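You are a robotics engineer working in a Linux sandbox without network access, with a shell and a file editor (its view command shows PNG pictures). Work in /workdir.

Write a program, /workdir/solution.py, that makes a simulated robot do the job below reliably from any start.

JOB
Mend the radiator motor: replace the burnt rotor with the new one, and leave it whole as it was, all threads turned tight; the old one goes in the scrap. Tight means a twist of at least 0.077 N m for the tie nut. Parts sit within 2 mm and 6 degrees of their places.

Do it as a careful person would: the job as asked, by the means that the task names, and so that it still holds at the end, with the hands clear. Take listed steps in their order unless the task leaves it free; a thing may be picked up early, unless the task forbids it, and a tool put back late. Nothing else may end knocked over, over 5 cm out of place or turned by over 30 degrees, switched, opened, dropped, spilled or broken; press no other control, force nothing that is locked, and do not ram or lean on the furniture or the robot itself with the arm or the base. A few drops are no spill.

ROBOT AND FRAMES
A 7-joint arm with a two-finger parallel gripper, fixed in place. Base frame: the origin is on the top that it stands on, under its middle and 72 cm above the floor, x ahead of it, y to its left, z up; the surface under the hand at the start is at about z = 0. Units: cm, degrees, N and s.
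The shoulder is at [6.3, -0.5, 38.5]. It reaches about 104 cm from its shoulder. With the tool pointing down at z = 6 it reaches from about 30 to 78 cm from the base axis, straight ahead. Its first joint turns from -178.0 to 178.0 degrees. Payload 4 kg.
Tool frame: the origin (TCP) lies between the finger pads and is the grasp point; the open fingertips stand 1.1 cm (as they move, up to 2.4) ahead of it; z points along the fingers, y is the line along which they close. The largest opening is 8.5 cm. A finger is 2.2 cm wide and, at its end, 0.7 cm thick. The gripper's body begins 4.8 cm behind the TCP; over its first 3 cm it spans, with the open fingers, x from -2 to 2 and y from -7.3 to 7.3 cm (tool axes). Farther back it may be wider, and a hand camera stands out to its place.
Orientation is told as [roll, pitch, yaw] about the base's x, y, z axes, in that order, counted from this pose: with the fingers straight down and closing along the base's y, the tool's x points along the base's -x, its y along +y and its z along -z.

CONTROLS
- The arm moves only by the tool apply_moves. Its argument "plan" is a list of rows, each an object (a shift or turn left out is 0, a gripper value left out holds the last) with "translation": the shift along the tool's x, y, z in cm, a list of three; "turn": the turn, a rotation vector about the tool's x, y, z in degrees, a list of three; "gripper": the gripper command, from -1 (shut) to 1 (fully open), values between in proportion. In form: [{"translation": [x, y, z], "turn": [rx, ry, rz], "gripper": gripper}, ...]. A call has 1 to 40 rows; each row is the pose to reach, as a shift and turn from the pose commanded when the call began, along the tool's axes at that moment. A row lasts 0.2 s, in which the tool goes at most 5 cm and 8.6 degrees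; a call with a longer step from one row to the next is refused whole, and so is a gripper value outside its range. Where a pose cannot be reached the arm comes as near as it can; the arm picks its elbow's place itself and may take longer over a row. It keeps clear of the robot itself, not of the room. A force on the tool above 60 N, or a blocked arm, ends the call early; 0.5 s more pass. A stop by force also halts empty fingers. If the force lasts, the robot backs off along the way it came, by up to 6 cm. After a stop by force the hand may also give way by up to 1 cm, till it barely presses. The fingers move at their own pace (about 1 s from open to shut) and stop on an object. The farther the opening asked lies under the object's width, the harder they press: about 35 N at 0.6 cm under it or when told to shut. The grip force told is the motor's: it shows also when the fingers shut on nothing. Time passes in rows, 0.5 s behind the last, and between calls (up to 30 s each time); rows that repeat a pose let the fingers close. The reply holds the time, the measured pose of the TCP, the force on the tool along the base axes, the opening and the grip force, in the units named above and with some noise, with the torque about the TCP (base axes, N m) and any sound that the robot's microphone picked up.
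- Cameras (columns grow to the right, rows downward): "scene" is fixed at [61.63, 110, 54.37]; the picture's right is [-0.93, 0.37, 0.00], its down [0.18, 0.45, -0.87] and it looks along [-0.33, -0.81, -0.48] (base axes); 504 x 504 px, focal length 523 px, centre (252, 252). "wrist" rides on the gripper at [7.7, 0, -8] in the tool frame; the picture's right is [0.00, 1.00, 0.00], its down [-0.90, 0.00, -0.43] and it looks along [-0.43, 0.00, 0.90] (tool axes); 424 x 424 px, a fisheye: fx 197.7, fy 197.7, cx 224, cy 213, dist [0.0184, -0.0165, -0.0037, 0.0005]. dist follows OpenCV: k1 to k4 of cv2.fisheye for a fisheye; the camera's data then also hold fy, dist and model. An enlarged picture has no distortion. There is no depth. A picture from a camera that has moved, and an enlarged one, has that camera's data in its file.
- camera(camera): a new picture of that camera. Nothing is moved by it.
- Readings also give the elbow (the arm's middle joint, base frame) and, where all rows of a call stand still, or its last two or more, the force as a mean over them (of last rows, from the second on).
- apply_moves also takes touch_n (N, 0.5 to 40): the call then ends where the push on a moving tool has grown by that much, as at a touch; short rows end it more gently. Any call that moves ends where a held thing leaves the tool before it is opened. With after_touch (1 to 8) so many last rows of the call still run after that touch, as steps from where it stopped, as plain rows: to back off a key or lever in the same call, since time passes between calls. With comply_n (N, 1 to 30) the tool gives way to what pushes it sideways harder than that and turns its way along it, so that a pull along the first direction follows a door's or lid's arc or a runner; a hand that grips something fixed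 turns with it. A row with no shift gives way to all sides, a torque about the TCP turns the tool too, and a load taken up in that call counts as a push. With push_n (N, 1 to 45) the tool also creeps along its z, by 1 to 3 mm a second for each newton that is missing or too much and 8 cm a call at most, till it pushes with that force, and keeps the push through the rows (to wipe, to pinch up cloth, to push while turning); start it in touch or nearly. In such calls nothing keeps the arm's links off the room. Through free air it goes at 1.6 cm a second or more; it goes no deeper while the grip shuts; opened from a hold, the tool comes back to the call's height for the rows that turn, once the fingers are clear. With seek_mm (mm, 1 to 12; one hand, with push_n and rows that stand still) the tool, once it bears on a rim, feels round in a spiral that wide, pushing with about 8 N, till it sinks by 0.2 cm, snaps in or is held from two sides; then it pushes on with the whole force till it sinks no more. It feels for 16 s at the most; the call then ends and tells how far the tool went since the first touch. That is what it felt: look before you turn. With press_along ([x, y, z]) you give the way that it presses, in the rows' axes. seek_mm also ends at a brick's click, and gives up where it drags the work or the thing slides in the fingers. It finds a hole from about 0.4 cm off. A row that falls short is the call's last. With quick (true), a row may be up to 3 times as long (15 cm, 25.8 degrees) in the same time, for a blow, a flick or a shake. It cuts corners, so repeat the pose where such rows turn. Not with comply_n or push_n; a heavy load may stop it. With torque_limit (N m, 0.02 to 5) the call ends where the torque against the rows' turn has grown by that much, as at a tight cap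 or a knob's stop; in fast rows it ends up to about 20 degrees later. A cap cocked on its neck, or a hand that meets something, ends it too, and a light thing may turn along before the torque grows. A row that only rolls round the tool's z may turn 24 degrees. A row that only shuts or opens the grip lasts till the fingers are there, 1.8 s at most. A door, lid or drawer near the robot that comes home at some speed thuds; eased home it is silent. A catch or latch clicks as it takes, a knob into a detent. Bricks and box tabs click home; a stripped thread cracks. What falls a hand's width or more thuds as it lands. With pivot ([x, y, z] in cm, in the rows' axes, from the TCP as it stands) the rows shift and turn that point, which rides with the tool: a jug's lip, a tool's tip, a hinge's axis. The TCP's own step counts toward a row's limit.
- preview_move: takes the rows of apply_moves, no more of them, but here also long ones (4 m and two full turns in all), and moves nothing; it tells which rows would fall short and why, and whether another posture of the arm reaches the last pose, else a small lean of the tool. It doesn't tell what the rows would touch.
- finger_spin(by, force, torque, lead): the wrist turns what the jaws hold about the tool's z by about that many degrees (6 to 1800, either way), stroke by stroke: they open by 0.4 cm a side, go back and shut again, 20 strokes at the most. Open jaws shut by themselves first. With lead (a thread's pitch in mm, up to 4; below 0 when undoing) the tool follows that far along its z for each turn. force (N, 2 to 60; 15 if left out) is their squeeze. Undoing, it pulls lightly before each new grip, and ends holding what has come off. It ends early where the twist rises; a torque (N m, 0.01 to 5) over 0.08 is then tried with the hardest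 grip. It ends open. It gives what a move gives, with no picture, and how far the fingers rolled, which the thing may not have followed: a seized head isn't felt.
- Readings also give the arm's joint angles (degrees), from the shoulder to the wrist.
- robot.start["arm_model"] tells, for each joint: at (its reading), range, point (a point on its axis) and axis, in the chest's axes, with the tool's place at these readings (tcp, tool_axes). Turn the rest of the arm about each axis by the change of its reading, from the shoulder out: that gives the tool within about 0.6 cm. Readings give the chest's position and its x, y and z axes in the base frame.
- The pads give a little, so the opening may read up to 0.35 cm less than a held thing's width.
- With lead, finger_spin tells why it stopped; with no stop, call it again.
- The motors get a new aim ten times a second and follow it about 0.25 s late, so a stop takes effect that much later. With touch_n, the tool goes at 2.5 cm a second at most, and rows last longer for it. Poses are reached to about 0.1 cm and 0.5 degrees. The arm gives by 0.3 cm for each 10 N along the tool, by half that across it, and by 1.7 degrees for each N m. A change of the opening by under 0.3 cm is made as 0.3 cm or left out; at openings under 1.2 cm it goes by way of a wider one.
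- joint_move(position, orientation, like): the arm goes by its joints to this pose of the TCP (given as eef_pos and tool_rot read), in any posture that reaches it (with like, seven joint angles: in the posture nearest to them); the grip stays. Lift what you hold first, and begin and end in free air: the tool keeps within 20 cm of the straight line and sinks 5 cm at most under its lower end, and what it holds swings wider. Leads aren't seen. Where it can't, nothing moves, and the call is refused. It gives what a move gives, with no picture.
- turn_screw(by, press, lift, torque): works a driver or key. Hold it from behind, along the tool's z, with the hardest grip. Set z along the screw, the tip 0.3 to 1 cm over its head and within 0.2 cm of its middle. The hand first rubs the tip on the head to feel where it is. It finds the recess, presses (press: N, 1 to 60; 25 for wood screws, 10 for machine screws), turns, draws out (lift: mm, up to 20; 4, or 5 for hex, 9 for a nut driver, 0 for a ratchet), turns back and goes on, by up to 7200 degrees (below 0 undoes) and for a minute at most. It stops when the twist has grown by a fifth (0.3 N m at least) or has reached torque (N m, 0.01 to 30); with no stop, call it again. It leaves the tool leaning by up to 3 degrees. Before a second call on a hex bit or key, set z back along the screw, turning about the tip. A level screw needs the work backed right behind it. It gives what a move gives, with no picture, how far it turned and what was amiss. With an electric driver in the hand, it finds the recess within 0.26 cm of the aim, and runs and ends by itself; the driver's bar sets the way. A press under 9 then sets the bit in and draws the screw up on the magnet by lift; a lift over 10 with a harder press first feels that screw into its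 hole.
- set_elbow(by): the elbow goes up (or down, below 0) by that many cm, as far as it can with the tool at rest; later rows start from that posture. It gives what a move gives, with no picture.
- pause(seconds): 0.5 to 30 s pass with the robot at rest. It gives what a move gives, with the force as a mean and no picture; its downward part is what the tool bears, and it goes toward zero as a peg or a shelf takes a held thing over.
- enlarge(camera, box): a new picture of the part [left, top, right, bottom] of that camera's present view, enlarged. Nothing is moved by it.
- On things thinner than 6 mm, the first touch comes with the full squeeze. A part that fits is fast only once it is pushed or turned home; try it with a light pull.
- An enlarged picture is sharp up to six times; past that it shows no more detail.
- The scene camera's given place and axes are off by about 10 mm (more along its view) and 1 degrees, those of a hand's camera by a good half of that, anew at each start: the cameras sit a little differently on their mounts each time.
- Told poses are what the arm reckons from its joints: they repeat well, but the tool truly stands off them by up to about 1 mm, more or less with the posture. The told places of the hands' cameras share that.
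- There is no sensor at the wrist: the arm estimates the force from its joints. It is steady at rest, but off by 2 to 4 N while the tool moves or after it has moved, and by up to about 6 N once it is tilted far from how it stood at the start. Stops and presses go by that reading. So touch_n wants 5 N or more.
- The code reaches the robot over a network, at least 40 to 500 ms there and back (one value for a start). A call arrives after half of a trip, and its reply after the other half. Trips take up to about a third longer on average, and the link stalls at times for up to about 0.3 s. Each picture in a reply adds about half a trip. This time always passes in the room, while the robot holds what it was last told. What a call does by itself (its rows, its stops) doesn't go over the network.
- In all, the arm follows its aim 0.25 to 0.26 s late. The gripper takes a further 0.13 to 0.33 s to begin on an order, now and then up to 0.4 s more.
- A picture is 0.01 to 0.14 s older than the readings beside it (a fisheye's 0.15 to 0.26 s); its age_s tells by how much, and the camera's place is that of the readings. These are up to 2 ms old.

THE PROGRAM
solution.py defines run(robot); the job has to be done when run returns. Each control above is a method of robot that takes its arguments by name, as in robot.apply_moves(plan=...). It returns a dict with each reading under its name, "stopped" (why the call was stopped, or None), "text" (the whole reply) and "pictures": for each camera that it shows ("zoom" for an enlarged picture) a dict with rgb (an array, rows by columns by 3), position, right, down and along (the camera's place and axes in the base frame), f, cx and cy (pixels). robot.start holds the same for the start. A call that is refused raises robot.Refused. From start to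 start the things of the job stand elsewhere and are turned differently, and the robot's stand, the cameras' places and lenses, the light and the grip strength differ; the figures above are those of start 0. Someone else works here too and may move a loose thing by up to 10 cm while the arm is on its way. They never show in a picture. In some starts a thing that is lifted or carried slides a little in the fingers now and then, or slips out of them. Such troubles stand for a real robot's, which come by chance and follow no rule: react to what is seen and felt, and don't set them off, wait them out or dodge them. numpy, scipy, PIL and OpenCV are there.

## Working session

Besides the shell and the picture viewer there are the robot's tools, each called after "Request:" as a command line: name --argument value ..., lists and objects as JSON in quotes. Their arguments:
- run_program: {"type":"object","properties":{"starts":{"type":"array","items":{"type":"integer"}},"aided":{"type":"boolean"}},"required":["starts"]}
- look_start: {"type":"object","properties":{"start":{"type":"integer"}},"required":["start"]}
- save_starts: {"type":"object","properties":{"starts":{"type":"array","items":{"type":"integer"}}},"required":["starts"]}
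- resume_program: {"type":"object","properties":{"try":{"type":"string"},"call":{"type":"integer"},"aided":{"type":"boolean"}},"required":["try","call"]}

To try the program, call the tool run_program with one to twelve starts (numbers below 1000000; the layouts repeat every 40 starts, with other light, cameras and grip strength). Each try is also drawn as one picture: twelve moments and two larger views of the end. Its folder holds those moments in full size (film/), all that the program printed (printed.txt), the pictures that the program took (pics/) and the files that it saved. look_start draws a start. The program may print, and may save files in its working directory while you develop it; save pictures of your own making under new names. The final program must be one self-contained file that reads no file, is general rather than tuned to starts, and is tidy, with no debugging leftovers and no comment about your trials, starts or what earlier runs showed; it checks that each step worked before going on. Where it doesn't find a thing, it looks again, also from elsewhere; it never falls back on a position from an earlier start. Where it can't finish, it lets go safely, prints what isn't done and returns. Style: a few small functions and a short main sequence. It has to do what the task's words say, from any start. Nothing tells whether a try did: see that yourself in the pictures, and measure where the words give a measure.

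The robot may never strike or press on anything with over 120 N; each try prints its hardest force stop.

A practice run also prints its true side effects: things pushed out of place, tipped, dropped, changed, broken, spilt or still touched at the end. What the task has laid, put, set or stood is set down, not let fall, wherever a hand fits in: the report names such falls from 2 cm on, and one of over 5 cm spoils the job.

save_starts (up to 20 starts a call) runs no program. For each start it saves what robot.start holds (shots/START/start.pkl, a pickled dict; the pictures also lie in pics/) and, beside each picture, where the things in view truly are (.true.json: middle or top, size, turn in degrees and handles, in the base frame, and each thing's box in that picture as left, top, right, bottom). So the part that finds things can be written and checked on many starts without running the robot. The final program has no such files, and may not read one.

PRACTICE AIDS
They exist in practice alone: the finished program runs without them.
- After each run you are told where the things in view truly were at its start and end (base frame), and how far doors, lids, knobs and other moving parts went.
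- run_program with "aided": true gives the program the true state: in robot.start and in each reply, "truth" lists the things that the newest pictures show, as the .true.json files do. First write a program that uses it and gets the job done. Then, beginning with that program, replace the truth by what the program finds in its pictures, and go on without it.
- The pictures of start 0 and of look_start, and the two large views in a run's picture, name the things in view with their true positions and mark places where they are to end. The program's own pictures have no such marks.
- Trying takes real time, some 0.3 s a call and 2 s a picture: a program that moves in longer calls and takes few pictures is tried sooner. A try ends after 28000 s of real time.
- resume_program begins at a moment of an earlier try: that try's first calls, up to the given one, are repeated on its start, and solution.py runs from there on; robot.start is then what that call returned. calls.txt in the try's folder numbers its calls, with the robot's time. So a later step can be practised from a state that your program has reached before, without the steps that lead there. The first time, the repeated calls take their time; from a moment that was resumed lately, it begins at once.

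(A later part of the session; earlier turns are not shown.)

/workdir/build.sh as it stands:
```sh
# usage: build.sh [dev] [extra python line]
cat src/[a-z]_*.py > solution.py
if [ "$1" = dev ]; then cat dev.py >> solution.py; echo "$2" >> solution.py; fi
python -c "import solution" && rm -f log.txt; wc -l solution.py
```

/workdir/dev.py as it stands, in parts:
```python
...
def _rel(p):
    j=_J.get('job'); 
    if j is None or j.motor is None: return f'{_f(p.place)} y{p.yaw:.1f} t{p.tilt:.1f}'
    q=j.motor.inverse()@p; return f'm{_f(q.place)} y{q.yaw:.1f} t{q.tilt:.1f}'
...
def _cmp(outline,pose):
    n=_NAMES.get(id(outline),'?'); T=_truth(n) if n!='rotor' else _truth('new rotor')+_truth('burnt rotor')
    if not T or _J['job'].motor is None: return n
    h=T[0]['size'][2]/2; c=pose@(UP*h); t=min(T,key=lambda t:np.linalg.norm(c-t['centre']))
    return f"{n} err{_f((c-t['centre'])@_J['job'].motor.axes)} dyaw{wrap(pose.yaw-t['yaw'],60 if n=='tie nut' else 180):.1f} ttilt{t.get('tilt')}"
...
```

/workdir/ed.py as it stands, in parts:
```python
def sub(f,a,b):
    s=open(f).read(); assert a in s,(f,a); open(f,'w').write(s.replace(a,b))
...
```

```bash
cd /workdir && cat src/g_job.py dev.py devdrop.py; cat rec.py lg.sh ed.py
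```

```text
# ---------------------------------------------------------------- handling

TIGHT = 0.2     # N m
TIP_OVER = 66   # the lean of the hand that tips a small part onto its next face


def straddle(job, part):
    """Finds the part and brings the open fingers round it."""
    hand = job.hand
    locate(job, part)
    for grip in grips(job, part, part.pose, hand.aim.yaw)[:1]:
        above = grip @ Pose(UP * standoff(part))
        if abs(wrap(grip.yaw - hand.aim.yaw)) > 35 or abs(grip.tilt - hand.aim.tilt) > 5:
            hand.fly(above)
        hand.grip(part.width + 1.6)
        hand.move(above, step=1.0)
        return hand.approach(grip)
    raise Trouble(f"the hand can't get at the {part.name}")


def unscrew(job, nut):
    """Turns a nut off its stud, and ends holding it."""
    for _ in range(7):
        straddle(job, nut)
        if "still held" in job.hand.twist(-1800):
            nut.pose = job.hand.pose @ Pose(-UP * nut.grip, -90)
            return
        nut.pose = nut.pose.at_height(job.hand.pose.z - nut.grip)
    raise Trouble(f"the {nut.name} does not come off")


def pick(job, part):
    """Takes hold of a part and lifts it free."""
    hand = job.hand
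    if hand.part is part:
        return
    if part.outline is NUT and job.in_motor(part):
        unscrew(job, part)
    else:
        straddle(job, part)
        hand.grip(0)
    if abs(hand.opening - part.width) > 0.35:
        raise Trouble(f"the fingers did not close on the {part.name}")
    if part.period != 180 and part.pose.tilt < 45:
        part.pose = part.pose @ spin(wrap((part.pose.inverse() @ hand.pose).yaw - 90))
    hand.part, part.held = part, hand.pose.inverse() @ part.pose
    lift = max(part.entry + 0.6 - part.pose.z, 0.5) if job.in_motor(part) else 3.5 if part.outline is ROTOR else 0.5
    if hand.move(hand.aim.shifted(UP * lift), step=0.5, touch=25):
        raise Trouble(f"the {part.name} is stuck")


def let_go(job, part):
    hand = job.hand
    hand.release()
    hand.grip(part.width + 1.6)
    hand.move(hand.aim @ Pose(UP * standoff(part)), step=0.8)


def stance_for(part, held, tipped):
    """The pose of the hand that sets a held part down at the origin, as it was found or tipped over."""
    stance = lean(TIP_OVER) if tipped else Pose([0, 0, 0], held.axes.T)
    stance = spin(-stance.yaw) @ stance
    lowest = (stance @ held @ [[x, y, z] for x, y, _ in part.outline[:, :3] for z in (0, part.height)])[:, 2].min()
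    return stance.shifted(-(stance @ held @ part.middle) * [1, 1, 0] - UP * lowest)


def set_aside(job, part):
    """Sets the held part down on the bench. One that was upset is tipped on toward standing."""
    hand, survey = job.hand, job.survey
    for other in job.parts[:5]:
        if job.in_motor(other) and other.radius > part.radius + 1:
            grip = Pose(UP * other.grip)
            spot = survey.free_spots(other, grip, grip.inverse() @ spin(-90), job.over_motor(0, 0, 0))[0]
            survey.reserve(spot.place, other.radius - 0.5, other.height)
    upset = part.pose.tilt > 45
    if upset and hand.aim.tilt > 5:
        stance = Pose((hand.aim.place - part.pose @ part.middle) * [1, 1, 0], hand.aim.axes)
        stance = (spin(-stance.yaw) @ stance).at_height(2.6)
    else:
        stance = stance_for(part, part.held, upset)
    spots = survey.free_spots(part, stance, part.held, hand.aim)
    above = hand.carry([spot.shifted(UP * 2.5) for spot in spots])
    if hand.lower(above.z - 2.5) > 1.0:
        raise Trouble(f"something is under the {part.name}")
    let_go(job, part)
    part.pose = Pose(part.pose @ part.middle, part.pose.yaw).at_height(0)
    locate(job, part)


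def park(job, part):
    """Takes a part off the motor, or from where it has fallen, and stands it on the bench."""
    for _ in range(6):
        if not part.held:
            take_survey(job)
        pick(job, part)
        set_aside(job, part)
        if part.pose.tilt < 45:
            return
    raise Trouble(f"the {part.name} does not stand upright")


def tray_is_filled(job, tray):
    return tinted(job.survey.read(job.survey.tints, tray @ grid(12, 0.5)), RED, 0.45).mean() < 0.85


def scrap(job, rotor):
    """Lays the rotor into the tray, aslant as it comes to rest on its shaft and its core."""
    hand = job.hand
    take_survey(job)
    tray = find_tray(job)
    if rotor.held or job.in_motor(rotor) or not tray_is_filled(job, tray):
        pick(job, rotor)
        measure_in_hand(job, rotor)
        rests = [tray @ spin(turn) @ Pose([-4.2, 0, TRAY_FLOOR + 0.4]) @ lean(55) @ spin(rotor.held.yaw)
                 for turn in range(0, 360, 15)]
        goals = job.survey.by_ease([rest @ rotor.held.inverse() for rest in rests], rotor.width + 1.6, hand.aim.yaw)
        above = hand.carry([goal.shifted(UP * 5) for goal in goals[:8]])
        hand.look()
        if hand.lower(above.z - 5) > 1.0:
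            raise Trouble("the rotor met something over the tray")
        let_go(job, rotor)
        take_survey(job)
        if not tray_is_filled(job, find_tray(job)):
            raise Trouble("the rotor is not in the tray")


def insert(job, part):
    """Takes up a part and lowers it onto its seat in the motor."""
    hand = job.hand
    if not part.held:
        take_survey(job)
    pick(job, part)
    while part.small and part.held.tilt > 8:
        park(job, part)
        pick(job, part)
    for _ in range(3):
        hand.carry([(job.seat(part).at_height(OVER_STUDS) @ part.held.inverse())])
        measure_in_hand(job, part)
        goal = job.seat(part) @ part.held.inverse()
        hand.move(goal.at_height(hand.aim.z), goal.shifted(UP * (part.entry + 0.5 - part.seat[2])), step=1.5)
        if hand.lower(goal.z) > 0.2:
            hand.feel_for_hole()
        if hand.pose.z < goal.z + 0.2 or hand.lower(goal.z) < 0.2:
            return
    raise Trouble(f"the {part.name} does not go home")


def sits_home(job, part, z):
    """Looks whether a part is in its place in the motor, with its foot at the height z."""
    seat = job.seat(part).at_height(z)
    return (hover(job, part, seat) and apart(part.pose.place, seat.place) < 0.25 and abs(part.pose.z - z) < 0.3
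            and part.pose.tilt < 3)


def fit(job, part):
    """Puts a part into its place in the motor."""
    insert(job, part)
    let_go(job, part)
    if not sits_home(job, part, part.seat[2]):
        raise Trouble(f"the {part.name} does not sit in its place")


def screw_on(job, nut):
    """Puts a nut on its stud and turns it down till it is tight, and stays so at a second try."""
    hand = job.hand
    if nut.held or not job.in_motor(nut) or nut.pose.z < 1:
        insert(job, nut)
        hand.release()
    else:
        straddle(job, nut)
    was_tight = False
    for _ in range(9):
        tight = "twist" in hand.twist(90 if was_tight else 1800, torque=TIGHT)
        nut.pose = nut.pose.at_height(hand.pose.z - nut.grip)
        if tight and was_tight:
            break
        was_tight = tight
        straddle(job, nut)
    else:
        raise Trouble(f"the {nut.name} does not get tight")
    if not sits_home(job, nut, TIGHT_NUT):
        park(job, nut)
        raise Trouble(f"the {nut.name} got tight before it was down")


# ---------------------------------------------------------------- the job

def attempt(job, step, *arguments):
    """Does a step, and starts it anew after trouble; tells whether it got done."""
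    for _ in range(5):
        try:
            step(job, *arguments)
            return True
        except (Trouble, job.robot.Refused) as trouble:
            print(f"{step.__name__}: {trouble}")
            if not job.hand.part:
                job.hand.grip(job.hand.opening + 1.5)
    return False


def clear_away(job):
    """Sets down what is still held, and takes the hand out of the way."""
    hand = job.hand
    if hand.part and hand.part.outline is not ROTOR:
        attempt(job, lambda job: hand.part and set_aside(job, hand.part))
    if hand.part:
        hand.move(hand.aim.at_height(2.5), step=0.5, touch=8)
        let_go(job, hand.part)
    hand.rise()


def run(robot):
    job = Job(robot)
    first_nut, second_nut, cover, spacer, plate, burnt_rotor, new_rotor = job.parts
    steps = [(find_motor,), (park, first_nut), (park, second_nut), (park, cover), (park, spacer), (park, plate),
             (scrap, burnt_rotor), (fit, new_rotor), (fit, plate), (fit, spacer), (fit, cover),
             (screw_on, first_nut), (screw_on, second_nut)]
    while steps and attempt(job, *steps[0]):
        steps.pop(0)
    attempt(job, clear_away)
    undone = [" ".join([step.__name__, *(part.name for part in parts)]) for step, *parts in steps]
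    print("Not done: " + ", ".join(undone) if undone else "The motor is mended.")


# ================= development harness (not part of the final program) =================
import pickle as _pickle, time as _time, builtins as _b, traceback as _tb, sys as _sys
_LOG=open('log.txt','w'); _REC=[]; _J={}
def log(*a): _b.print(*a,file=_LOG,flush=True)
def print(*a): log('PRINT',*a); _b.print(f"[{_J['r'].t:.0f}s #{_J['r'].n}]",*a)
def _f(x,n=2): return '['+' '.join(f'{v:.{n}f}' for v in np.ravel(x))+']'
def _who():
    f=_sys._getframe(2); out=[]
    while f and len(out)<3:
        n=f.f_code.co_name
        if not n.startswith(('_','<')) and n not in('attempt','run','wrapped'): out.append(n)
        f=f.f_back
    return '<'.join(out)
def _rel(p):
    j=_J.get('job'); 
    if j is None or j.motor is None: return f'{_f(p.place)} y{p.yaw:.1f} t{p.tilt:.1f}'
    q=j.motor.inverse()@p; return f'm{_f(q.place)} y{q.yaw:.1f} t{q.tilt:.1f}'
class _Robot:
    def __init__(s,r): s.r=r; s.start=r.start; s.Refused=r.Refused; s.n=0; s.t=0; s.truth=r.start.get('truth'); s.last=r.start
    def __getattr__(s,name):
        def _call(**kw):
            try: r=getattr(s.r,name)(**kw)
            except s.Refused as e: log('REFUSED',name,e,{k:v for k,v in kw.items() if k!='plan'}); raise
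            s.n+=1
            if 'truth' in r: s.truth=r['truth']
            if 'eef_pos' in r:
                s.t=r['time']; s.last=r
            if name in('camera','enlarge'):
                pic=list(r['pictures'].values())[0]
                _REC.append(dict(n=s.n,who=_who(),pic={**pic,'rgb':cv2.imencode('.png',pic['rgb'])[1]},p=s.last['eef_pos'],rot=s.last['tool_rot'],w=s.last['grip_width'],truth=s.truth,mount=_J['job'].hand.mount.copy() if 'job' in _J else None,fits=[]))
            elif name=='preview_move':
                if 'would fall short' in r: log('PREVIEW',r['text'][:150])
            else:
                p=Pose(r['eef_pos'],Rotation.from_euler('xyz',r['tool_rot'],degrees=True).as_matrix())
                extra=[l for l in r['text'].split('\n') if not l.startswith(('joints allow','stopped')) and l.split(':')[0] not in('time','eef_pos','tool_rot','wrist_force','ft_torque','grip_width','gripper_force','joint angles','elbow','chest position','chest axes','mean force','stopped','joints allow')]
                st=(r['stopped'] or '').replace("the force on the tool changed by as much as was asked; the commanded pose now lies on the row's line, as far along as the tool got",'TOUCH')
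                log(f"#{s.n} {s.t:.0f}s {name[:6]} {_who()} {_rel(p)} F{_f(r['wrist_force'],0)} w{r['grip_width']} q{_f(np.array(r['joint angles'])[[2,6]],0)}",st,*[e[:160] for e in extra])
            return r
        return _call
def _truth(name):
    T=_J['r'].truth or []
    return [t for t in T if t['name']==name and 'centre' in t]
_NAMES={id(NUT):'tie nut',id(NUT_TOP):'tie nut',id(COVER):'end cover',id(SPACER):'white spacer',id(PLATE):'brush plate',id(ROTOR):'rotor',id(SHAFT):'rotor',id(TRAY):'scrap tray'}
def _cmp(outline,pose):
    n=_NAMES.get(id(outline),'?'); T=_truth(n) if n!='rotor' else _truth('new rotor')+_truth('burnt rotor')
    if not T or _J['job'].motor is None: return n
    h=T[0]['size'][2]/2; c=pose@(UP*h); t=min(T,key=lambda t:np.linalg.norm(c-t['centre']))
    return f"{n} err{_f((c-t['centre'])@_J['job'].motor.axes)} dyaw{wrap(pose.yaw-t['yaw'],60 if n=='tie nut' else 180):.1f} ttilt{t.get('tilt')}"
_match,_refine=match,refine
def match(view,outline,near,*a,**k):
    p,s=_match(view,outline,near,*a,**k); _REC[-1]['fits'].append(('match',_NAMES.get(id(outline)),near.place,near.axes,p.place,p.axes,s,a))
    if 'recognise' not in _who(): log(f'   match #{_J["r"].n} {_who()} {_NAMES.get(id(outline))} score {s:.2f} {_rel(p)}'); return p,s
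def refine(view,outline,pose,slack,*a,**k):
    p,s=_refine(view,outline,pose,slack,*a,**k); _REC[-1]['fits'].append(('refine',_NAMES.get(id(outline)),pose.place,pose.axes,p.place,p.axes,s,slack))
    if 'recognise' not in _who(): log(f'   refine share {s:.2f} {_rel(p)} {_cmp(outline,p)}'); return p,s
_mih=measure_in_hand
def measure_in_hand(job,part,*a,**k):
    h=part.held; r=_mih(job,part,*a,**k); g=part.held
    if g: log(f'   HELD {part.name} {_f(g.place)} moved {_f(g.place-h.place)} turned {_f(Rotation.from_matrix(g.axes@h.axes.T).as_rotvec(degrees=True),1)}')
    return r
_recognise=recognise
def recognise(job,part,guess,doubt):
    r=_recognise(job,part,guess,doubt); log(f'   RECOG {part.name} fit {r[1]:.2f} {_rel(r[0])} {_cmp(part.outline,r[0])}'); return r
_Job=Job
def Job(robot):
    _J['job']=_Job(robot); return _J['job']
_attempt=attempt
def attempt(job,step,*a):
    log('=====',step.__name__,*[p.name for p in a],f'real {_time.time()-_J["t0"]:.0f}')
    r=_attempt(job,step,*a)
    if step.__name__=='find_motor': log('mount',_f(job.hand.mount),'motor',_f(job.motor.place),round(job.motor.yaw,2))
    _pickle.dump(_REC,open('data.pkl','wb'))
    if _STOP==(step.__name__,*[p.name for p in a]): raise KeyboardInterrupt
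    return r
_run=run
_STOP=None
def run(robot):
    _J['r']=_Robot(robot); _J['t0']=_time.time()
    try: _run(_J['r'])
    except KeyboardInterrupt: pass
    except Exception: log(_tb.format_exc()); _b.print(_tb.format_exc()[-600:])
    finally: _pickle.dump(_REC,open('data.pkl','wb')); log('real',_time.time()-_J['t0'])

# ---- practice only: let the held part fall at a random moment of a carry
import random as _random
_rng=_random.Random(int(_time.time()*1000)%100000)
_DROP={'left':None}
class _Dropper:
    def __init__(s,r): s.r=r; s.start=r.start; s.Refused=r.Refused
    def __getattr__(s,name): return getattr(s.r,name)
    def _armed(s): return _DROP['left'] is not None and 'job' in _J and _J['job'].hand.part is not None
    def _done(s):
        _DROP['left']=None
        s.r.apply_moves(plan=[{}]*4)
        r=dict(s.r.apply_moves(plan=[{'gripper':-1.0}]*2)); r['stopped']='the held thing left the tool (practice drop)'; return r
    def _open(s): return float(np.clip(2*(_J['job'].hand.part.width+1.5)/8.5-1,-1,1))
    def apply_moves(s,plan,**k):
        if not s._armed() or 'translation' not in plan[0] or 'push_n' in k: return s.r.apply_moves(plan=plan,**k)
        T=0.2*len(plan)
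        if _DROP['left']>T: _DROP['left']-=T; return s.r.apply_moves(plan=plan,**k)
        i=int(_DROP['left']/0.2); plan=[dict(p) for p in plan[:i+2]]
        for p in plan[i:]: p['gripper']=s._open()
        s.r.apply_moves(plan=plan); return s._done()
    def joint_move(s,position,orientation,like):
        if not s._armed(): return s.r.joint_move(position=position,orientation=orientation,like=like)
        T=3.0
        if _DROP['left']>T: _DROP['left']-=T; return s.r.joint_move(position=position,orientation=orientation,like=like)
        h=_J['job'].hand; way=(np.array(position)-h.aim.place)*_DROP['left']/T; n=max(2,int(np.linalg.norm(way)/1.6))
        sh=TURNED_OVER@(way@h.aim.axes); plan=[{'translation':(sh*(i+1)/n).tolist()} for i in range(n+1)]
        for p in plan[-2:]: p['gripper']=s._open()
        s.r.apply_moves(plan=plan); return s._done()
_TN={'first tie nut':'tie nut','second tie nut':'tie nut','spacer':'white spacer'}
def _true_of(job,part,avoid=()):
    T=[t for t in _truth(_TN.get(part.name,part.name)) if all(np.linalg.norm(np.array(t['centre'])-a)>0.5 for a in avoid)]
    return T[0] if T else None
import glob,pickle,json,time
for f in sorted(glob.glob('src/[a-z]_*.py')): exec(open(f).read())
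from dat import sheet
np.set_printoptions(precision=3,suppress=True,linewidth=170)
OUT={'tie nut':NUT,'end cover':COVER,'white spacer':SPACER,'brush plate':PLATE,'rotor':ROTOR,'scrap tray':TRAY}
def recs(run):
    D=pickle.load(open(f'runs/{run}/data.pkl','rb'))
    for d in D:
        d['pic']['rgb']=cv2.imdecode(d['pic']['rgb'],1); d['run']=run
        d['hand']=Pose(d['p'],Rotation.from_euler('xyz',d['rot'],degrees=True).as_matrix())
    return D
def allrecs(pat): return [d for r in sorted(glob.glob('runs/'+pat)) for d in recs(r[5:])]
def view(d):
    v=View(d['pic'],d['mount'])
    for box in finger_boxes(d['w']): v.hide(d['hand']@list(product(*box)))
    return v
def draw(v,outline,pose,col=(255,0,255),im=None):
    if im is None:
        im=v.picture['rgb'].copy(); e=v.usable^cv2.erode(v.usable,np.ones((3,3),np.uint8)); im[e>0]=(0,255,255)
    for u,w in np.clip(v.pixels(pose@outline[:,:3]),-999,999): cv2.circle(im,(int((u-.5)*16),int((w-.5)*16)),14,col,-1,cv2.LINE_AA,4)
    return im
def label(im,t):
    im=np.ascontiguousarray(im); cv2.putText(im,t,(3,14),0,0.5,(0,0,0),3); cv2.putText(im,t,(3,14),0,0.5,(255,255,0),1); return im
def shown(d):
    v=view(d); im=draw(v,NUT[:0],Pose([0,0,0])); t=f"{d['run'][9:]}#{d['n']} {d['who'].split('<')[1] if '<' in d['who'] else d['who']}"
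    if d['fits']:
        f=d['fits'][-1]; o=OUT.get(f[1]); t+=' '+' '.join(f'{g[6]:.2f}' for g in d['fits'][-2:])
        if o is not None: im=draw(v,o,Pose(f[4],f[5]),im=im)
    return label(im,t)
def tru(d,name,near=None):
    T=[t for t in d['truth'] if t['name']==name and 'centre' in t]
    if not T: return None
    return T[0] if near is None else min(T,key=lambda t:np.linalg.norm(np.array(t['centre'])-near))
# lg.sh run from to [width] : compact log
awk "/$2/,/$3/" runs/$1/log.txt | sed -e "s/ *joints allow.*//" -e 's/apply_ move<//' -e 's/apply_ //' -e 's/measure<//' | grep -v "${5:-^#[0-9]* [0-9]*s \(rise\|grip<hover\|joint_\|fly\|settle\)}" | cut -c1-${4:-130}
def sub(f,a,b):
    s=open(f).read(); assert a in s,(f,a); open(f,'w').write(s.replace(a,b))
def cut(f,a,b,new=''):
    s=open(f).read(); i=s.index(a); j=s.index(b,i); open(f,'w').write(s[:i]+new+s[j:])
```

```bash
cd /workdir && sh build.sh dev
```

```text
1174 solution.py
```

Request:
run_program --starts '[0,1,2,3]' --aided true

```text
start 0: the program ran to its end; ended at 51 s after 35 calls; force stops 0; side effects: none; picture: runs/019_start0/film.png
truly, at the start (base frame, cm): new rotor middle [29.2, 14.9, 5.5], turned 69.0 degrees; brush plate middle [28.0, 39.0, 10.1], turned 90.0 degrees; end cover middle [28.0, 39.0, 11.7], turned 90.0 degrees; tie nut middle [28.0, 33.3, 12.8], turned 90.0 degrees; tie nut middle [28.0, 44.7, 12.8], turned 90.0 degrees; scrap top [32.0, 63.0, 0.4], turned 90.0 degrees; old pulley middle [29.2, 14.9, 1.7], turned 69.0 degrees
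truly, at the end (base frame, cm): new rotor middle [29.2, 14.9, 5.5], turned 69.0 degrees; brush plate middle [28.0, 39.0, 10.1], turned 90.0 degrees; end cover middle [28.0, 39.0, 11.7], turned 90.0 degrees; tie nut middle [28.0, 33.3, 12.8], turned 90.0 degrees; tie nut middle [28.0, 44.7, 12.8], turned 90.0 degrees; scrap top [32.0, 63.0, 0.4], turned 90.0 degrees; leaflet middle [6.7, 37.3, 13.3], turned 99.0 degrees; scrap tray middle [32.0, 63.0, 2.0], turned 90.0 degrees; old pulley middle [11.0, 66.0, 1.7], turned 90.0 degrees; old pulley middle [29.2, 14.9, 1.7], turned 69.0 degrees
ne 830, in hover
    pose, fit = recognise(job, part, guess, 2.5 if part.outline is ROTOR and guess.z < 1 else 1.2)
                ~~~~~~~~~^^^^^^^^^^^^^^^^^^^^^^^^^^^^^^^^^^^^^^^^^^^^^^^^^^^^^^^^^^^^^^^^^^^^^^^^^
  File "solution.py", line 1154, in recognise
    r=_recognise(job,part,guess,doubt); log(f'   RECOG {part.name} fit {r[1]:.2f} {_rel(r[0])} {_cmp(part.outline,r[0])}'); return r
  File "solution.py", line 762, in recognise
    pose, score = match(view, outline, near, doubt, 90 if tilt % 180 else part.period / 2)
    ^^^^^^^^^^^
TypeError: cannot unpack non-iterable NoneType object

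start 1: the program ran to its end; ended at 67 s after 35 calls; force stops 0; side effects: none; picture: runs/019_start1/film.png
truly, at the start (base frame, cm): new rotor middle [28.0, 29.0, 5.5], turned 125.0 degrees; brush plate middle [28.0, 54.0, 10.1], turned 90.0 degrees; end cover middle [28.0, 54.0, 11.7], turned 90.0 degrees; tie nut middle [28.0, 48.3, 12.8], turned 90.0 degrees; tie nut middle [28.0, 59.7, 12.8], turned 90.0 degrees; scrap top [32.0, 78.0, 0.4], turned 90.0 degrees; old pulley middle [28.0, 29.0, 1.7], turned 125.0 degrees; leaflet middle [-8.7, 44.2, 13.3], turned 92.0 degrees
truly, at the end (base frame, cm): new rotor middle [28.0, 29.0, 5.5], turned 125.0 degrees; brush plate middle [28.0, 54.0, 10.1], turned 90.0 degrees; end cover middle [28.0, 54.0, 11.7], turned 90.0 degrees; tie nut middle [28.0, 48.3, 12.8], turned 90.0 degrees; tie nut middle [28.0, 59.7, 12.8], turned 90.0 degrees; scrap top [32.0, 78.0, 0.4], turned 90.0 degrees; scrap tray middle [32.0, 78.0, 2.0], turned 90.0 degrees; old pulley middle [11.0, 81.0, 1.7], turned 90.0 degrees; old pulley middle [28.0, 29.0, 1.7], turned 125.0 degrees; leaflet middle [-8.7, 44.2, 13.3], turned 92.0 degrees
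ne 830, in hover
    pose, fit = recognise(job, part, guess, 2.5 if part.outline is ROTOR and guess.z < 1 else 1.2)
                ~~~~~~~~~^^^^^^^^^^^^^^^^^^^^^^^^^^^^^^^^^^^^^^^^^^^^^^^^^^^^^^^^^^^^^^^^^^^^^^^^^
  File "solution.py", line 1154, in recognise
    r=_recognise(job,part,guess,doubt); log(f'   RECOG {part.name} fit {r[1]:.2f} {_rel(r[0])} {_cmp(part.outline,r[0])}'); return r
  File "solution.py", line 762, in recognise
    pose, score = match(view, outline, near, doubt, 90 if tilt % 180 else part.period / 2)
    ^^^^^^^^^^^
TypeError: cannot unpack non-iterable NoneType object

start 2: the program ran to its end; ended at 57 s after 35 calls; force stops 0; side effects: none; picture: runs/019_start2/film.png
truly, at the start (base frame, cm): new rotor middle [70.9, -34.4, 5.5], turned 138.0 degrees; brush plate middle [52.3, -19.8, 10.1], turned 135.0 degrees; end cover middle [52.3, -19.8, 11.7], turned 135.0 degrees; tie nut middle [56.4, -23.8, 12.8], turned 135.0 degrees; tie nut middle [48.3, -15.8, 12.8], turned 135.0 degrees; scrap top [38.2, 0.0, 0.4], turned 135.0 degrees; leaflet middle [36.6, -49.3, 13.3], turned 123.0 degrees; old pulley middle [70.9, -34.4, 1.7], turned 138.0 degrees; scrap tray middle [38.2, 0.0, 2.0], turned 135.0 degrees; old pulley middle [21.2, -12.7, 1.7], turned 135.0 degrees
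truly, at the end (base frame, cm): new rotor middle [70.9, -34.4, 5.5], turned 138.0 degrees; brush plate middle [52.3, -19.8, 10.1], turned 135.0 degrees; end cover middle [52.3, -19.8, 11.7], turned 135.0 degrees; tie nut middle [56.4, -23.8, 12.8], turned 135.0 degrees; tie nut middle [48.3, -15.8, 12.8], turned 135.0 degrees; scrap top [38.2, 0.0, 0.4], turned 135.0 degrees; scrap tray middle [38.2, 0.0, 2.0], turned 135.0 degrees; old pulley middle [21.2, -12.7, 1.7], turned 135.0 degrees; old pulley middle [70.9, -34.4, 1.7], turned 138.0 degrees; leaflet middle [36.6, -49.3, 13.3], turned 123.0 degrees
ne 830, in hover
    pose, fit = recognise(job, part, guess, 2.5 if part.outline is ROTOR and guess.z < 1 else 1.2)
                ~~~~~~~~~^^^^^^^^^^^^^^^^^^^^^^^^^^^^^^^^^^^^^^^^^^^^^^^^^^^^^^^^^^^^^^^^^^^^^^^^^
  File "solution.py", line 1154, in recognise
    r=_recognise(job,part,guess,doubt); log(f'   RECOG {part.name} fit {r[1]:.2f} {_rel(r[0])} {_cmp(part.outline,r[0])}'); return r
  File "solution.py", line 762, in recognise
    pose, score = match(view, outline, near, doubt, 90 if tilt % 180 else part.period / 2)
    ^^^^^^^^^^^
TypeError: cannot unpack non-iterable NoneType object

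start 3: the program ran to its end; ended at 49 s after 35 calls; force stops 0; side effects: none; picture: runs/019_start3/film.png
truly, at the start (base frame, cm): new rotor middle [72.7, 22.2, 5.5], turned -173.0 degrees; brush plate middle [51.0, 23.0, 10.1], turned 180.0 degrees; end cover middle [51.0, 23.0, 11.7], turned 180.0 degrees; tie nut middle [56.7, 23.0, 12.8], turned 180.0 degrees; tie nut middle [45.3, 23.0, 12.8], turned 180.0 degrees; scrap top [27.0, 27.0, 0.4], turned 180.0 degrees; scrap tray middle [27.0, 27.0, 2.0], turned 180.0 degrees; old pulley middle [24.0, 6.0, 1.7], turned 180.0 degrees; leaflet middle [56.4, -4.3, 13.3], turned 171.0 degrees; old pulley middle [72.7, 22.2, 1.7], turned -173.0 degrees
truly, at the end (base frame, cm): new rotor middle [72.7, 22.2, 5.5], turned -173.0 degrees; brush plate middle [51.0, 23.0, 10.1], turned 180.0 degrees; end cover middle [51.0, 23.0, 11.7], turned 180.0 degrees; tie nut middle [56.7, 23.0, 12.8], turned 180.0 degrees; tie nut middle [45.3, 23.0, 12.8], turned 180.0 degrees; scrap top [27.0, 27.0, 0.4], turned 180.0 degrees; scrap tray middle [27.0, 27.0, 2.0], turned 180.0 degrees; leaflet middle [56.4, -4.3, 13.3], turned 171.0 degrees; old pulley middle [24.0, 6.0, 1.7], turned 180.0 degrees; old pulley middle [72.7, 22.2, 1.7], turned -173.0 degrees
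ne 830, in hover
    pose, fit = recognise(job, part, guess, 2.5 if part.outline is ROTOR and guess.z < 1 else 1.2)
                ~~~~~~~~~^^^^^^^^^^^^^^^^^^^^^^^^^^^^^^^^^^^^^^^^^^^^^^^^^^^^^^^^^^^^^^^^^^^^^^^^^
  File "solution.py", line 1154, in recognise
    r=_recognise(job,part,guess,doubt); log(f'   RECOG {part.name} fit {r[1]:.2f} {_rel(r[0])} {_cmp(part.outline,r[0])}'); return r
  File "solution.py", line 762, in recognise
    pose, score = match(view, outline, near, doubt, 90 if tilt % 180 else part.period / 2)
    ^^^^^^^^^^^
TypeError: cannot unpack non-iterable NoneType object
```

```bash
cd /workdir && python - <<'E'
from ed import *
sub('dev.py',"{_rel(p)}'); return p,s\ndef refine","{_rel(p)}')\n    return p,s\ndef refine")
sub('dev.py',"{_cmp(outline,p)}'); return p,s","{_cmp(outline,p)}')\n    return p,s")
E
sh build.sh dev; grep -v '^#' runs/019_start0/log.txt | head -40
```

```text
1176 solution.py
===== find_motor real 0
   match #3 find_motor end cover score 0.76 [27.92 39.50 9.60] y-90.0 t0.0
   match #6 calibrate<find_motor tie nut score 0.89 m[4.72 -0.36 12.30] y0.0 t0.0
   refine share 1.00 m[4.72 -0.36 12.29] y0.4 t0.0 tie nut err[-0.48 -0.28 -0.01] dyaw0.4 ttilt0
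   match #7 calibrate<find_motor tie nut score 0.84 m[-6.65 -0.40 12.30] y0.0 t0.0
   refine share 1.00 m[-6.62 -0.44 12.38] y0.2 t0.0 tie nut err[-0.43 -0.36 0.08] dyaw0.2 ttilt0
   match #10 calibrate<find_motor tie nut score 0.77 m[5.99 -0.10 12.30] y-3.7 t0.0
   refine share 0.94 m[6.01 -0.08 12.24] y0.3 t0.0 tie nut err[0.05 -0.27 -0.06] dyaw0.4 ttilt0
   match #11 calibrate<find_motor tie nut score 0.77 m[-5.35 -0.12 12.30] y0.0 t0.0
   refine share 0.92 m[-5.35 -0.12 12.35] y0.2 t0.0 tie nut err[0.09 -0.34 0.05] dyaw0.3 ttilt0
   match #14 calibrate<find_motor tie nut score 0.89 m[5.74 -0.00 12.30] y-0.0 t0.0
   refine share 1.00 m[5.72 0.00 12.31] y0.2 t0.0 tie nut err[-0.03 -0.04 0.01] dyaw0.5 ttilt0
   match #15 calibrate<find_motor tie nut score 0.87 m[-5.70 0.00 12.30] y-4.3 t0.0
   refine share 1.00 m[-5.66 0.01 12.35] y0.3 t0.0 tie nut err[-0.00 -0.09 0.05] dyaw0.6 ttilt0
   match #18 calibrate<find_motor tie nut score 0.93 m[5.70 0.00 12.30] y-0.0 t0.0
   refine share 0.95 m[5.66 -0.00 12.40] y-0.1 t0.0 tie nut err[-0.08 -0.06 0.10] dyaw0.1 ttilt0
   match #19 calibrate<find_motor tie nut score 0.91 m[-5.70 0.00 12.30] y-0.0 t0.0
   refine share 0.97 m[-5.70 0.01 12.33] y0.2 t0.0 tie nut err[-0.03 -0.08 0.03] dyaw0.3 ttilt0
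   match #22 calibrate<find_motor tie nut score 0.81 m[5.70 0.00 12.30] y0.0 t0.0
   refine share 1.00 m[5.69 0.04 12.27] y-0.1 t0.0 tie nut err[-0.04 -0.01 -0.03] dyaw0.1 ttilt0
   match #23 calibrate<find_motor tie nut score 0.80 m[-5.70 0.04 12.30] y0.0 t0.0
   refine share 0.91 m[-5.71 0.04 12.26] y0.0 t0.0 tie nut err[-0.04 -0.06 -0.04] dyaw0.2 ttilt0
   match #26 calibrate<find_motor tie nut score 0.85 m[5.70 -0.04 12.30] y-0.0 t0.0
   refine share 0.94 m[5.71 -0.04 12.31] y-0.1 t0.0 tie nut err[-0.03 -0.09 0.01] dyaw0.1 ttilt0
   match #27 calibrate<find_motor tie nut score 0.79 m[-5.70 -0.06 12.30] y-0.0 t0.0
   refine share 0.99 m[-5.68 -0.03 12.30] y-0.0 t0.0 tie nut err[-0.01 -0.12 -0.00] dyaw0.2 ttilt0
mount [-0.29 0.20 0.04 -0.02 -0.44 0.17] motor [28.07 38.96 0.00] 90.04
===== park first tie nut real 32
Traceback (most recent call last):
  File "solution.py", line 1170, in run
    try: _run(_J['r'])
         ~~~~^^^^^^^^^
  File "solution.py", line 1085, in run
    while steps and attempt(job, *steps[0]):
                    ~~~~~~~^^^^^^^^^^^^^^^^
  File "solution.py", line 1161, in attempt
    r=_attempt(job,step,*a)
  File "solution.py", line 1059, in attempt
    step(job, *arguments)
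    ~~~~^^^^^^^^^^^^^^^^^
```

Request:
run_program --starts '[0,2]' --aided true

```text
start 0: the program ran to its end; ended at 1434 s after 511 calls; force stops 0; side effects: none; picture: runs/020_start0/film.png
truly, at the start (base frame, cm): new rotor middle [29.2, 14.9, 5.5], turned 69.0 degrees; brush plate middle [28.0, 39.0, 10.1], turned 90.0 degrees; end cover middle [28.0, 39.0, 11.7], turned 90.0 degrees; tie nut middle [28.0, 33.3, 12.8], turned 90.0 degrees; tie nut middle [28.0, 44.7, 12.8], turned 90.0 degrees; scrap top [32.0, 63.0, 0.4], turned 90.0 degrees; old pulley middle [29.2, 14.9, 1.7], turned 69.0 degrees
truly, at the end (base frame, cm): brush plate middle [28.0, 39.0, 10.1], turned 90.0 degrees; end cover middle [28.0, 39.0, 11.6], turned 90.0 degrees; tie nut middle [28.0, 33.3, 12.8], turned 172.0 degrees; tie nut middle [28.0, 44.7, 12.8], turned 47.0 degrees; burnt rotor middle [32.6, 62.7, 4.0], turned 178.0 degrees; scrap top [32.0, 63.0, 0.4], turned 90.0 degrees; leaflet middle [6.7, 37.3, 13.3], turned 99.0 degrees; old pulley middle [29.2, 14.9, 1.7], turned 69.0 degrees; scrap tray middle [32.0, 63.0, 2.0], turned 90.0 degrees; old pulley middle [11.0, 66.0, 1.7], turned 90.0 degrees
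[1434s #511] The motor is mended.

start 2: the program ran to its end; ended at 2103 s after 606 calls; force stops 0; side effects: none; picture: runs/020_start2/film.png
truly, at the start (base frame, cm): new rotor middle [70.9, -34.4, 5.5], turned 138.0 degrees; brush plate middle [52.3, -19.8, 10.1], turned 135.0 degrees; end cover middle [52.3, -19.8, 11.7], turned 135.0 degrees; tie nut middle [56.4, -23.8, 12.8], turned 135.0 degrees; tie nut middle [48.3, -15.8, 12.8], turned 135.0 degrees; scrap top [38.2, 0.0, 0.4], turned 135.0 degrees; leaflet middle [36.6, -49.3, 13.3], turned 123.0 degrees; old pulley middle [70.9, -34.4, 1.7], turned 138.0 degrees; scrap tray middle [38.2, 0.0, 2.0], turned 135.0 degrees; old pulley middle [21.2, -12.7, 1.7], turned 135.0 degrees
truly, at the end (base frame, cm): brush plate middle [52.3, -19.8, 10.1], turned 135.0 degrees; end cover middle [52.3, -19.8, 11.6], turned 135.0 degrees; tie nut middle [56.4, -23.8, 12.8], turned 88.0 degrees; tie nut middle [48.3, -15.8, 12.8], turned 145.0 degrees; burnt rotor middle [37.7, -0.2, 4.0], turned 28.0 degrees; scrap top [38.2, 0.0, 0.4], turned 135.0 degrees; old pulley middle [70.9, -34.4, 1.7], turned 138.0 degrees; leaflet middle [36.6, -49.3, 13.3], turned 123.0 degrees; scrap tray middle [38.2, 0.0, 2.0], turned 135.0 degrees; old pulley middle [21.2, -12.7, 1.7], turned 135.0 degrees
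[750s #218] scrap: the arm did not reach its goal (stopped in row 4: the arm was blocked (upper arm on something outside); the commanded pose is now the measured one)
[775s #234] scrap: the rotor met something over the tray
[1526s #498] screw_on: the first tie nut does not get tight
[2103s #606] The motor is mended.
```

```bash
cd /workdir && sh lg.sh 020_start2 "===== scrap" "===== fit brush" 170 '^xx' | head -120
```

```text
===== scrap burnt rotor real 623
#197 718s rise<fly m[15.23 13.72 19.88] y60.1 t0.1 F[0 1 -1] w8.51 q[-1 51] 
#198 721s joint_ fly<take_survey<scrap m[0.03 0.04 38.00] y89.9 t0.2 F[1 0 -0] w8.51 q[-2 68] 
#199 722s fly<take_survey m[0.04 0.06 37.98] y89.9 t0.2 F[1 0 -0] w8.51 q[-2 68] 
   match #201 find_tray<scrap scrap tray score 0.97 m[23.84 -4.18 0.00] y-0.0 t0.0
#202 724s grip<hover<locate m[0.01 0.00 38.01] y89.9 t0.2 F[0 0 0] w7.62 q[-2 68] 
#203 726s joint_ fly<hover<locate m[0.02 2.49 19.87] y89.9 t0.0 F[2 1 -0] w7.62 q[-2 70] 
#204 727s fly<hover m[0.01 2.49 19.92] y89.9 t0.1 F[2 1 -0] w7.62 q[-2 70] 
#205 729s approach<fly m[0.02 2.49 18.59] y89.9 t0.0 F[2 -0 -1] w7.62 q[-2 70] 
   RECOG burnt rotor fit 0.85 m[-0.02 -0.04 1.66] y-0.0 t0.0 rotor err[-0.01 -0.01 0.06] dyaw0.1 ttilt0
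#207 731s grip<straddle<pick m[0.02 2.48 18.61] y89.9 t0.1 F[2 -0 -1] w4.32 q[-2 70] 
#208 732s straddle<pick m[-0.01 -0.09 15.92] y89.9 t0.1 F[1 0 1] w4.32 q[-2 67] 
#209 735s approach<straddle m[0.01 -0.02 11.86] y89.9 t0.1 F[1 1 1] w4.32 q[-2 67] 
#210 737s grip<pick<scrap m[-0.00 -0.02 11.88] y89.9 t0.1 F[1 1 2] w2.69 q[-2 67] 
#211 739s pick<scrap m[-0.00 -0.01 15.96] y89.9 t0.1 F[0 1 -5] w2.69 q[-1 68] 
   match #212 measure_in_hand<measure_in_hand<scrap rotor score 0.31 m[-0.00 -0.09 5.74] y-0.1 t0.1
   refine share 0.47 m[-0.02 -0.03 5.64] y-0.1 t0.4 rotor err[-0.03 0.04 -0.06] dyaw0.0 ttilt0
   refine share 0.47 m[-0.02 -0.03 5.64] y-0.1 t0.4 rotor err[-0.03 0.04 -0.06] dyaw0.0 ttilt0
   HELD burnt rotor [-0.04 0.02 -10.32] moved [-0.02 0.02 -0.10] turned [-0.1 0.5 0.0]
#214 744s carry<scrap m[22.82 -0.14 11.66] y105.2 t54.6 F[2 2 -7] w2.69 q[-39 151] 
#216 747s lower<scrap m[22.51 0.12 8.44] y107.0 t53.8 F[3 1 -4] w2.69 q[-37 153] stopped in row 9: TOUCH the upper arm leant on something, up to 72 N hardest press of bas
#217 749s lower<scrap m[22.63 -0.02 8.47] y106.7 t53.7 F[1 -0 -5] w2.69 q[-37 152] stopped in row 5: TOUCH the upper arm leant on something, up to 50 N hardest press of b
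#218 750s lower<scrap m[22.46 0.18 8.00] y106.7 t53.5 F[0 -1 -4] w2.69 q[-37 152] stopped in row 4: the arm was blocked (upper arm on something outside); the commanded po
PRINT scrap: the arm did not reach its goal (stopped in row 4: the arm was blocked (upper arm on something outside); the commanded pose is now the measured one)
#219 752s rise<fly m[22.54 0.09 27.76] y106.6 t53.6 F[2 0 -8] w2.69 q[-48 136]  the upper arm leant on something, up to 24 N hardest press of base, trunk or arm so far: 7
#220 754s rise<fly m[22.53 0.08 27.72] y106.5 t0.2 F[2 3 -5] w2.69 q[-22 62]  hardest press of base, trunk or arm so far: 73 N stops so far: 1
#221 757s joint_ fly<take_survey<scrap m[0.03 -0.00 37.99] y90.1 t0.2 F[1 2 -3] w2.69 q[-0 68]  hardest press of base, trunk or arm so far: 73 N stops so far: 1
#222 758s fly<take_survey m[0.03 0.00 38.02] y90.1 t0.2 F[1 2 -3] w2.69 q[-0 68]  hardest press of base, trunk or arm so far: 73 N stops so far: 1
   match #224 find_tray<scrap scrap tray score 0.97 m[23.88 -4.17 0.00] y-0.0 t0.0
   match #225 measure_in_hand<measure_in_hand<scrap rotor score 0.19 m[-0.75 -0.01 27.70] y0.1 t0.7
   refine share 0.28 m[-1.16 0.16 27.67] y0.1 t2.5 rotor err[-0.98 -0.46 0.06] dyaw0.2 ttilt13
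   refine share 0.32 m[-1.22 0.07 27.67] y0.1 t2.9 rotor err[-1.01 -0.50 0.06] dyaw0.2 ttilt13
   HELD burnt rotor [-0.04 0.02 -10.32] moved [0.00 0.00 0.00] turned [0.0 0.0 0.0]
#227 766s carry<scrap m[27.95 -5.34 11.75] y-14.7 t54.5 F[2 2 -1] w2.69 q[38 -155]  hardest press of base, trunk or arm so far: 73 N stops so far: 1
#229 769s lower<scrap m[27.93 -5.26 9.44] y-14.7 t54.6 F[2 2 -1] w2.69 q[38 -152] stopped in row 7: TOUCH hardest press of base, trunk or arm so far: 73 N stops so far: 1
#230 770s lower<scrap m[28.00 -5.34 9.41] y-14.7 t54.7 F[1 1 -0] w2.69 q[38 -152] stopped in row 3: TOUCH hardest press of base, trunk or arm so far: 73 N stops so far: 1
#231 771s lower<scrap m[27.96 -5.28 9.39] y-14.8 t54.5 F[2 2 -2] w2.69 q[38 -152] stopped in row 3: TOUCH hardest press of base, trunk or arm so far: 73 N stops so far: 1
#232 773s lower<scrap m[28.03 -5.33 9.37] y-14.8 t54.7 F[2 1 -1] w2.69 q[38 -152] stopped in row 4: TOUCH hardest press of base, trunk or arm so far: 73 N stops so far: 1
#233 774s lower<scrap m[28.02 -5.27 9.35] y-14.9 t54.5 F[2 -0 -2] w2.69 q[38 -152] stopped in row 3: TOUCH hardest press of base, trunk or arm so far: 73 N stops so far: 
#234 775s lower<scrap m[28.02 -5.34 9.28] y-15.1 t54.8 F[1 -1 -3] w2.69 q[38 -152] stopped in row 5: TOUCH hardest press of base, trunk or arm so far: 73 N stops so far: 
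PRINT scrap: the rotor met something over the tray
#235 777s rise<fly m[27.90 -5.27 27.66] y-15.1 t54.6 F[3 -0 -2] w2.69 q[49 -137]  hardest press of base, trunk or arm so far: 73 N stops so far: 1
#236 780s rise<fly m[27.89 -5.28 27.69] y-15.1 t0.3 F[1 0 -6] w2.69 q[27 -59]  hardest press of base, trunk or arm so far: 73 N stops so far: 1
#237 787s joint_ fly<take_survey<scrap m[0.01 0.01 37.93] y89.8 t0.1 F[1 2 -7] w2.69 q[-0 68]  hardest press of base, trunk or arm so far: 73 N stops so far: 1
#238 788s fly<take_survey m[0.01 -0.00 37.98] y89.8 t0.0 F[2 2 -6] w2.69 q[-0 68]  hardest press of base, trunk or arm so far: 73 N stops so far: 1
   match #240 find_tray<scrap scrap tray score 0.97 m[24.05 -3.98 0.00] y-0.0 t0.0
   match #241 measure_in_hand<measure_in_hand<scrap rotor score 0.20 m[-0.30 0.93 27.66] y-0.2 t0.5
   refine share 0.25 m[-0.03 0.41 27.94] y-0.2 t2.2 rotor err[-0.15 -0.81 0.13] dyaw0.9 ttilt28
   refine share 0.33 m[-0.03 0.22 27.99] y-0.2 t3.1 rotor err[-0.16 -0.90 0.18] dyaw0.9 ttilt28
   HELD burnt rotor [-0.04 0.02 -10.32] moved [0.00 0.00 0.00] turned [0.0 0.0 0.0]
#243 796s carry<scrap m[28.09 -5.20 11.74] y-14.7 t54.5 F[-1 -2 -2] w2.69 q[37 -156]  hardest press of base, trunk or arm so far: 73 N stops so far: 1
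#245 798s lower<scrap m[28.10 -5.08 9.15] y-14.9 t54.7 F[-0 -0 -4] w2.69 q[38 -153] stopped in row 8: TOUCH hardest press of base, trunk or arm so far: 73 N stops so far:
#246 800s lower<scrap m[28.14 -5.16 8.91] y-14.8 t54.8 F[-2 2 -2] w2.69 q[38 -153] stopped in row 4: TOUCH hardest press of base, trunk or arm so far: 73 N stops so far: 
#247 801s lower<scrap m[28.18 -5.18 8.90] y-14.9 t55.0 F[2 1 -3] w2.69 q[38 -153] stopped in row 3: TOUCH hardest press of base, trunk or arm so far: 73 N stops so far: 1
#248 802s lower<scrap m[28.15 -5.17 8.88] y-15.1 t54.7 F[2 2 -2] w2.69 q[38 -153] stopped in row 3: TOUCH hardest press of base, trunk or arm so far: 73 N stops so far: 1
#249 804s lower<scrap m[28.14 -5.08 7.68] y-15.1 t55.1 F[3 1 0] w2.69 q[37 -154]  hardest press of base, trunk or arm so far: 73 N stops so far: 1
#250 806s lower<scrap m[28.16 -5.10 6.92] y-15.3 t55.0 F[2 0 -0] w2.69 q[37 -152] stopped in row 9: TOUCH hardest press of base, trunk or arm so far: 73 N stops so far: 1
#251 808s grip<let_go<scrap m[28.15 -5.10 6.92] y-15.3 t55.0 F[3 0 2] w4.35 q[37 -152]  hardest press of base, trunk or arm so far: 73 N stops so far: 1
#252 810s let_go<scrap m[31.39 -5.97 9.23] y-15.3 t55.0 F[1 -0 0] w4.35 q[35 -150]  hardest press of base, trunk or arm so far: 73 N stops so far: 1
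#253 812s rise<fly m[31.53 -5.95 19.81] y-15.3 t54.9 F[2 0 -1] w4.35 q[41 -143]  hardest press of base, trunk or arm so far: 73 N stops so far: 1
#254 814s rise<fly m[31.48 -6.05 19.91] y-15.0 t0.7 F[3 0 -1] w4.35 q[-1 -75]  hardest press of base, trunk or arm so far: 73 N stops so far: 1
#255 822s joint_ fly<take_survey<scrap m[0.02 0.01 37.96] y89.9 t0.1 F[1 1 -1] w4.35 q[-1 68]  hardest press of base, trunk or arm so far: 73 N stops so far: 1
#256 823s fly<take_survey m[0.02 -0.00 37.97] y89.9 t0.1 F[1 0 -1] w4.35 q[-1 68]  hardest press of base, trunk or arm so far: 73 N stops so far: 1
   match #258 find_tray<scrap scrap tray score 0.97 m[23.83 -4.00 0.00] y-0.0 t0.0
===== fit new rotor real 702
#259 825s joint_ fly<take_survey<insert m[0.02 -0.00 37.97] y89.9 t0.1 F[1 1 -1] w4.35 q[-1 68]  hardest press of base, trunk or arm so far: 73 N stops so far: 1
#260 826s fly<take_survey m[0.02 -0.00 37.97] y89.9 t0.1 F[1 1 -1] w4.35 q[-1 68]  hardest press of base, trunk or arm so far: 73 N stops so far: 1
#262 827s joint_ fly<take_survey<search m[0.02 -0.00 37.97] y89.9 t0.1 F[1 1 -1] w4.35 q[-1 68]  hardest press of base, trunk or arm so far: 73 N stops so far: 1
#263 828s fly<take_survey m[0.02 -0.00 37.97] y89.9 t0.1 F[1 1 -1] w4.35 q[-1 68]  hardest press of base, trunk or arm so far: 73 N stops so far: 1
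   RECOG new rotor fit 0.65 m[-23.49 -2.78 -0.06] y-135.1 t0.0 rotor err[0.00 0.03 -0.06] dyaw42.0 ttilt0
   RECOG new rotor fit 0.62 m[-23.49 -2.78 -0.05] y-135.1 t0.0 rotor err[-0.00 0.04 -0.05] dyaw42.0 ttilt0
#283 834s grip<hover<locate m[0.02 -0.00 37.97] y89.9 t0.1 F[1 1 -1] w7.65 q[-1 68]  hardest press of base, trunk or arm so far: 73 N stops so far: 1
#284 838s joint_ fly<hover<locate m[-20.24 -0.52 19.84] y35.1 t9.7 F[2 1 0] w7.65 q[1 23]  hardest press of base, trunk or arm so far: 73 N stops so far: 1
#285 838s fly<hover m[-20.25 -0.54 19.93] y35.1 t9.8 F[2 0 0] w7.65 q[1 23]  hardest press of base, trunk or arm so far: 73 N stops so far: 1
#286 841s approach<fly m[-20.21 -0.54 16.51] y35.1 t9.8 F[1 0 -1] w7.65 q[1 23]  hardest press of base, trunk or arm so far: 73 N stops so far: 1
   RECOG new rotor fit 0.80 m[-23.51 -2.75 -0.01] y-135.1 t0.0 rotor err[-0.02 0.06 -0.01] dyaw42.0 ttilt0
#288 843s grip<straddle<pick m[-20.23 -0.54 16.54] y35.2 t9.8 F[1 0 -1] w4.35 q[1 23]  hardest press of base, trunk or arm so far: 73 N stops so far: 1
#289 844s straddle<pick m[-22.65 -2.17 14.37] y35.2 t9.8 F[1 1 -1] w4.35 q[1 22]  hardest press of base, trunk or arm so far: 73 N stops so far: 1
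#290 847s approach<straddle m[-23.31 -2.57 10.40] y35.1 t9.8 F[1 2 1] w4.35 q[1 22]  hardest press of base, trunk or arm so far: 73 N stops so far: 1
#291 849s grip<pick<insert m[-23.31 -2.57 10.37] y35.1 t9.8 F[1 2 1] w2.69 q[1 22]  hardest press of base, trunk or arm so far: 73 N stops so far: 1
#292 851s pick<insert m[-23.23 -2.61 13.84] y35.1 t9.7 F[0 2 -5] w2.69 q[1 22]  hardest press of base, trunk or arm so far: 73 N stops so far: 1
#294 855s carry<insert m[0.01 0.25 24.73] y90.1 t9.8 F[1 0 -6] w2.69 q[-18 71]  hardest press of base, trunk or arm so far: 73 N stops so far: 1
   match #295 measure_in_hand<measure_in_hand<insert rotor score 0.36 m[0.02 -0.02 14.35] y0.1 t0.1
   refine share 0.56 m[0.12 0.04 14.38] y0.1 t0.9 rotor err[0.04 0.05 -0.02] dyaw-57.8 ttilt1
   refine share 0.57 m[0.12 0.05 14.38] y0.1 t0.9 rotor err[0.04 0.05 -0.02] dyaw-57.8 ttilt1
   HELD new rotor [1.56 -0.15 -10.24] moved [0.06 -0.10 0.03] turned [-1.0 -0.3 -0.2]
#296 858s insert<fit m[0.05 0.28 16.07] y90.3 t10.3 F[-0 1 -4] w2.69 q[-16 72]  hardest press of base, trunk or arm so far: 73 N stops so far: 1
#297 860s lower<insert m[0.03 0.27 12.72] y90.3 t10.3 F[0 -1 -4] w2.69 q[-16 72]  hardest press of base, trunk or arm so far: 73 N stops so far: 1
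#298 862s lower<insert m[0.06 0.29 12.01] y90.3 t10.3 F[0 1 -1] w2.69 q[-16 72] stopped in row 9: TOUCH hardest press of base, trunk or arm so far: 73 N stops so far: 1
#299 864s grip<let_go<fit m[0.05 0.28 12.01] y90.3 t10.3 F[1 1 2] w4.32 q[-16 72]  hardest press of base, trunk or arm so far: 73 N stops so far: 1
#300 866s let_go<fit m[0.15 1.02 16.07] y90.3 t10.3 F[2 2 -3] w4.32 q[-17 72]  hardest press of base, trunk or arm so far: 73 N stops so far: 1
#301 867s rise<hover m[0.06 1.07 19.89] y90.3 t10.4 F[1 1 -1] w4.32 q[-18 72]  hardest press of base, trunk or arm so far: 73 N stops so far: 1
#302 869s grip<hover<sits_home m[0.06 1.07 19.88] y90.3 t10.3 F[1 1 -1] w7.65 q[-18 72]  hardest press of base, trunk or arm so far: 73 N stops so far: 1
#303 870s joint_ fly<hover<sits_home m[-0.01 2.49 19.92] y90.0 t0.1 F[0 1 -2] w7.65 q[-1 71]  hardest press of base, trunk or arm so far: 73 N stops so far: 1
#304 871s fly<hover m[-0.00 2.50 19.90] y89.9 t0.0 F[0 1 -2] w7.65 q[-1 70]  hardest press of base, trunk or arm so far: 73 N stops so far: 1
#305 873s approach<fly m[-0.00 2.49 18.59] y89.9 t0.0 F[2 0 -0] w7.65 q[-1 70]  hardest press of base, trunk or arm so far: 73 N stops so far: 1
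   RECOG new rotor fit 0.80 m[-0.04 -0.01 1.65] y-0.0 t0.0 rotor err[-0.03 0.02 0.05] dyaw-57.9 ttilt0
===== fit brush plate real 739
```

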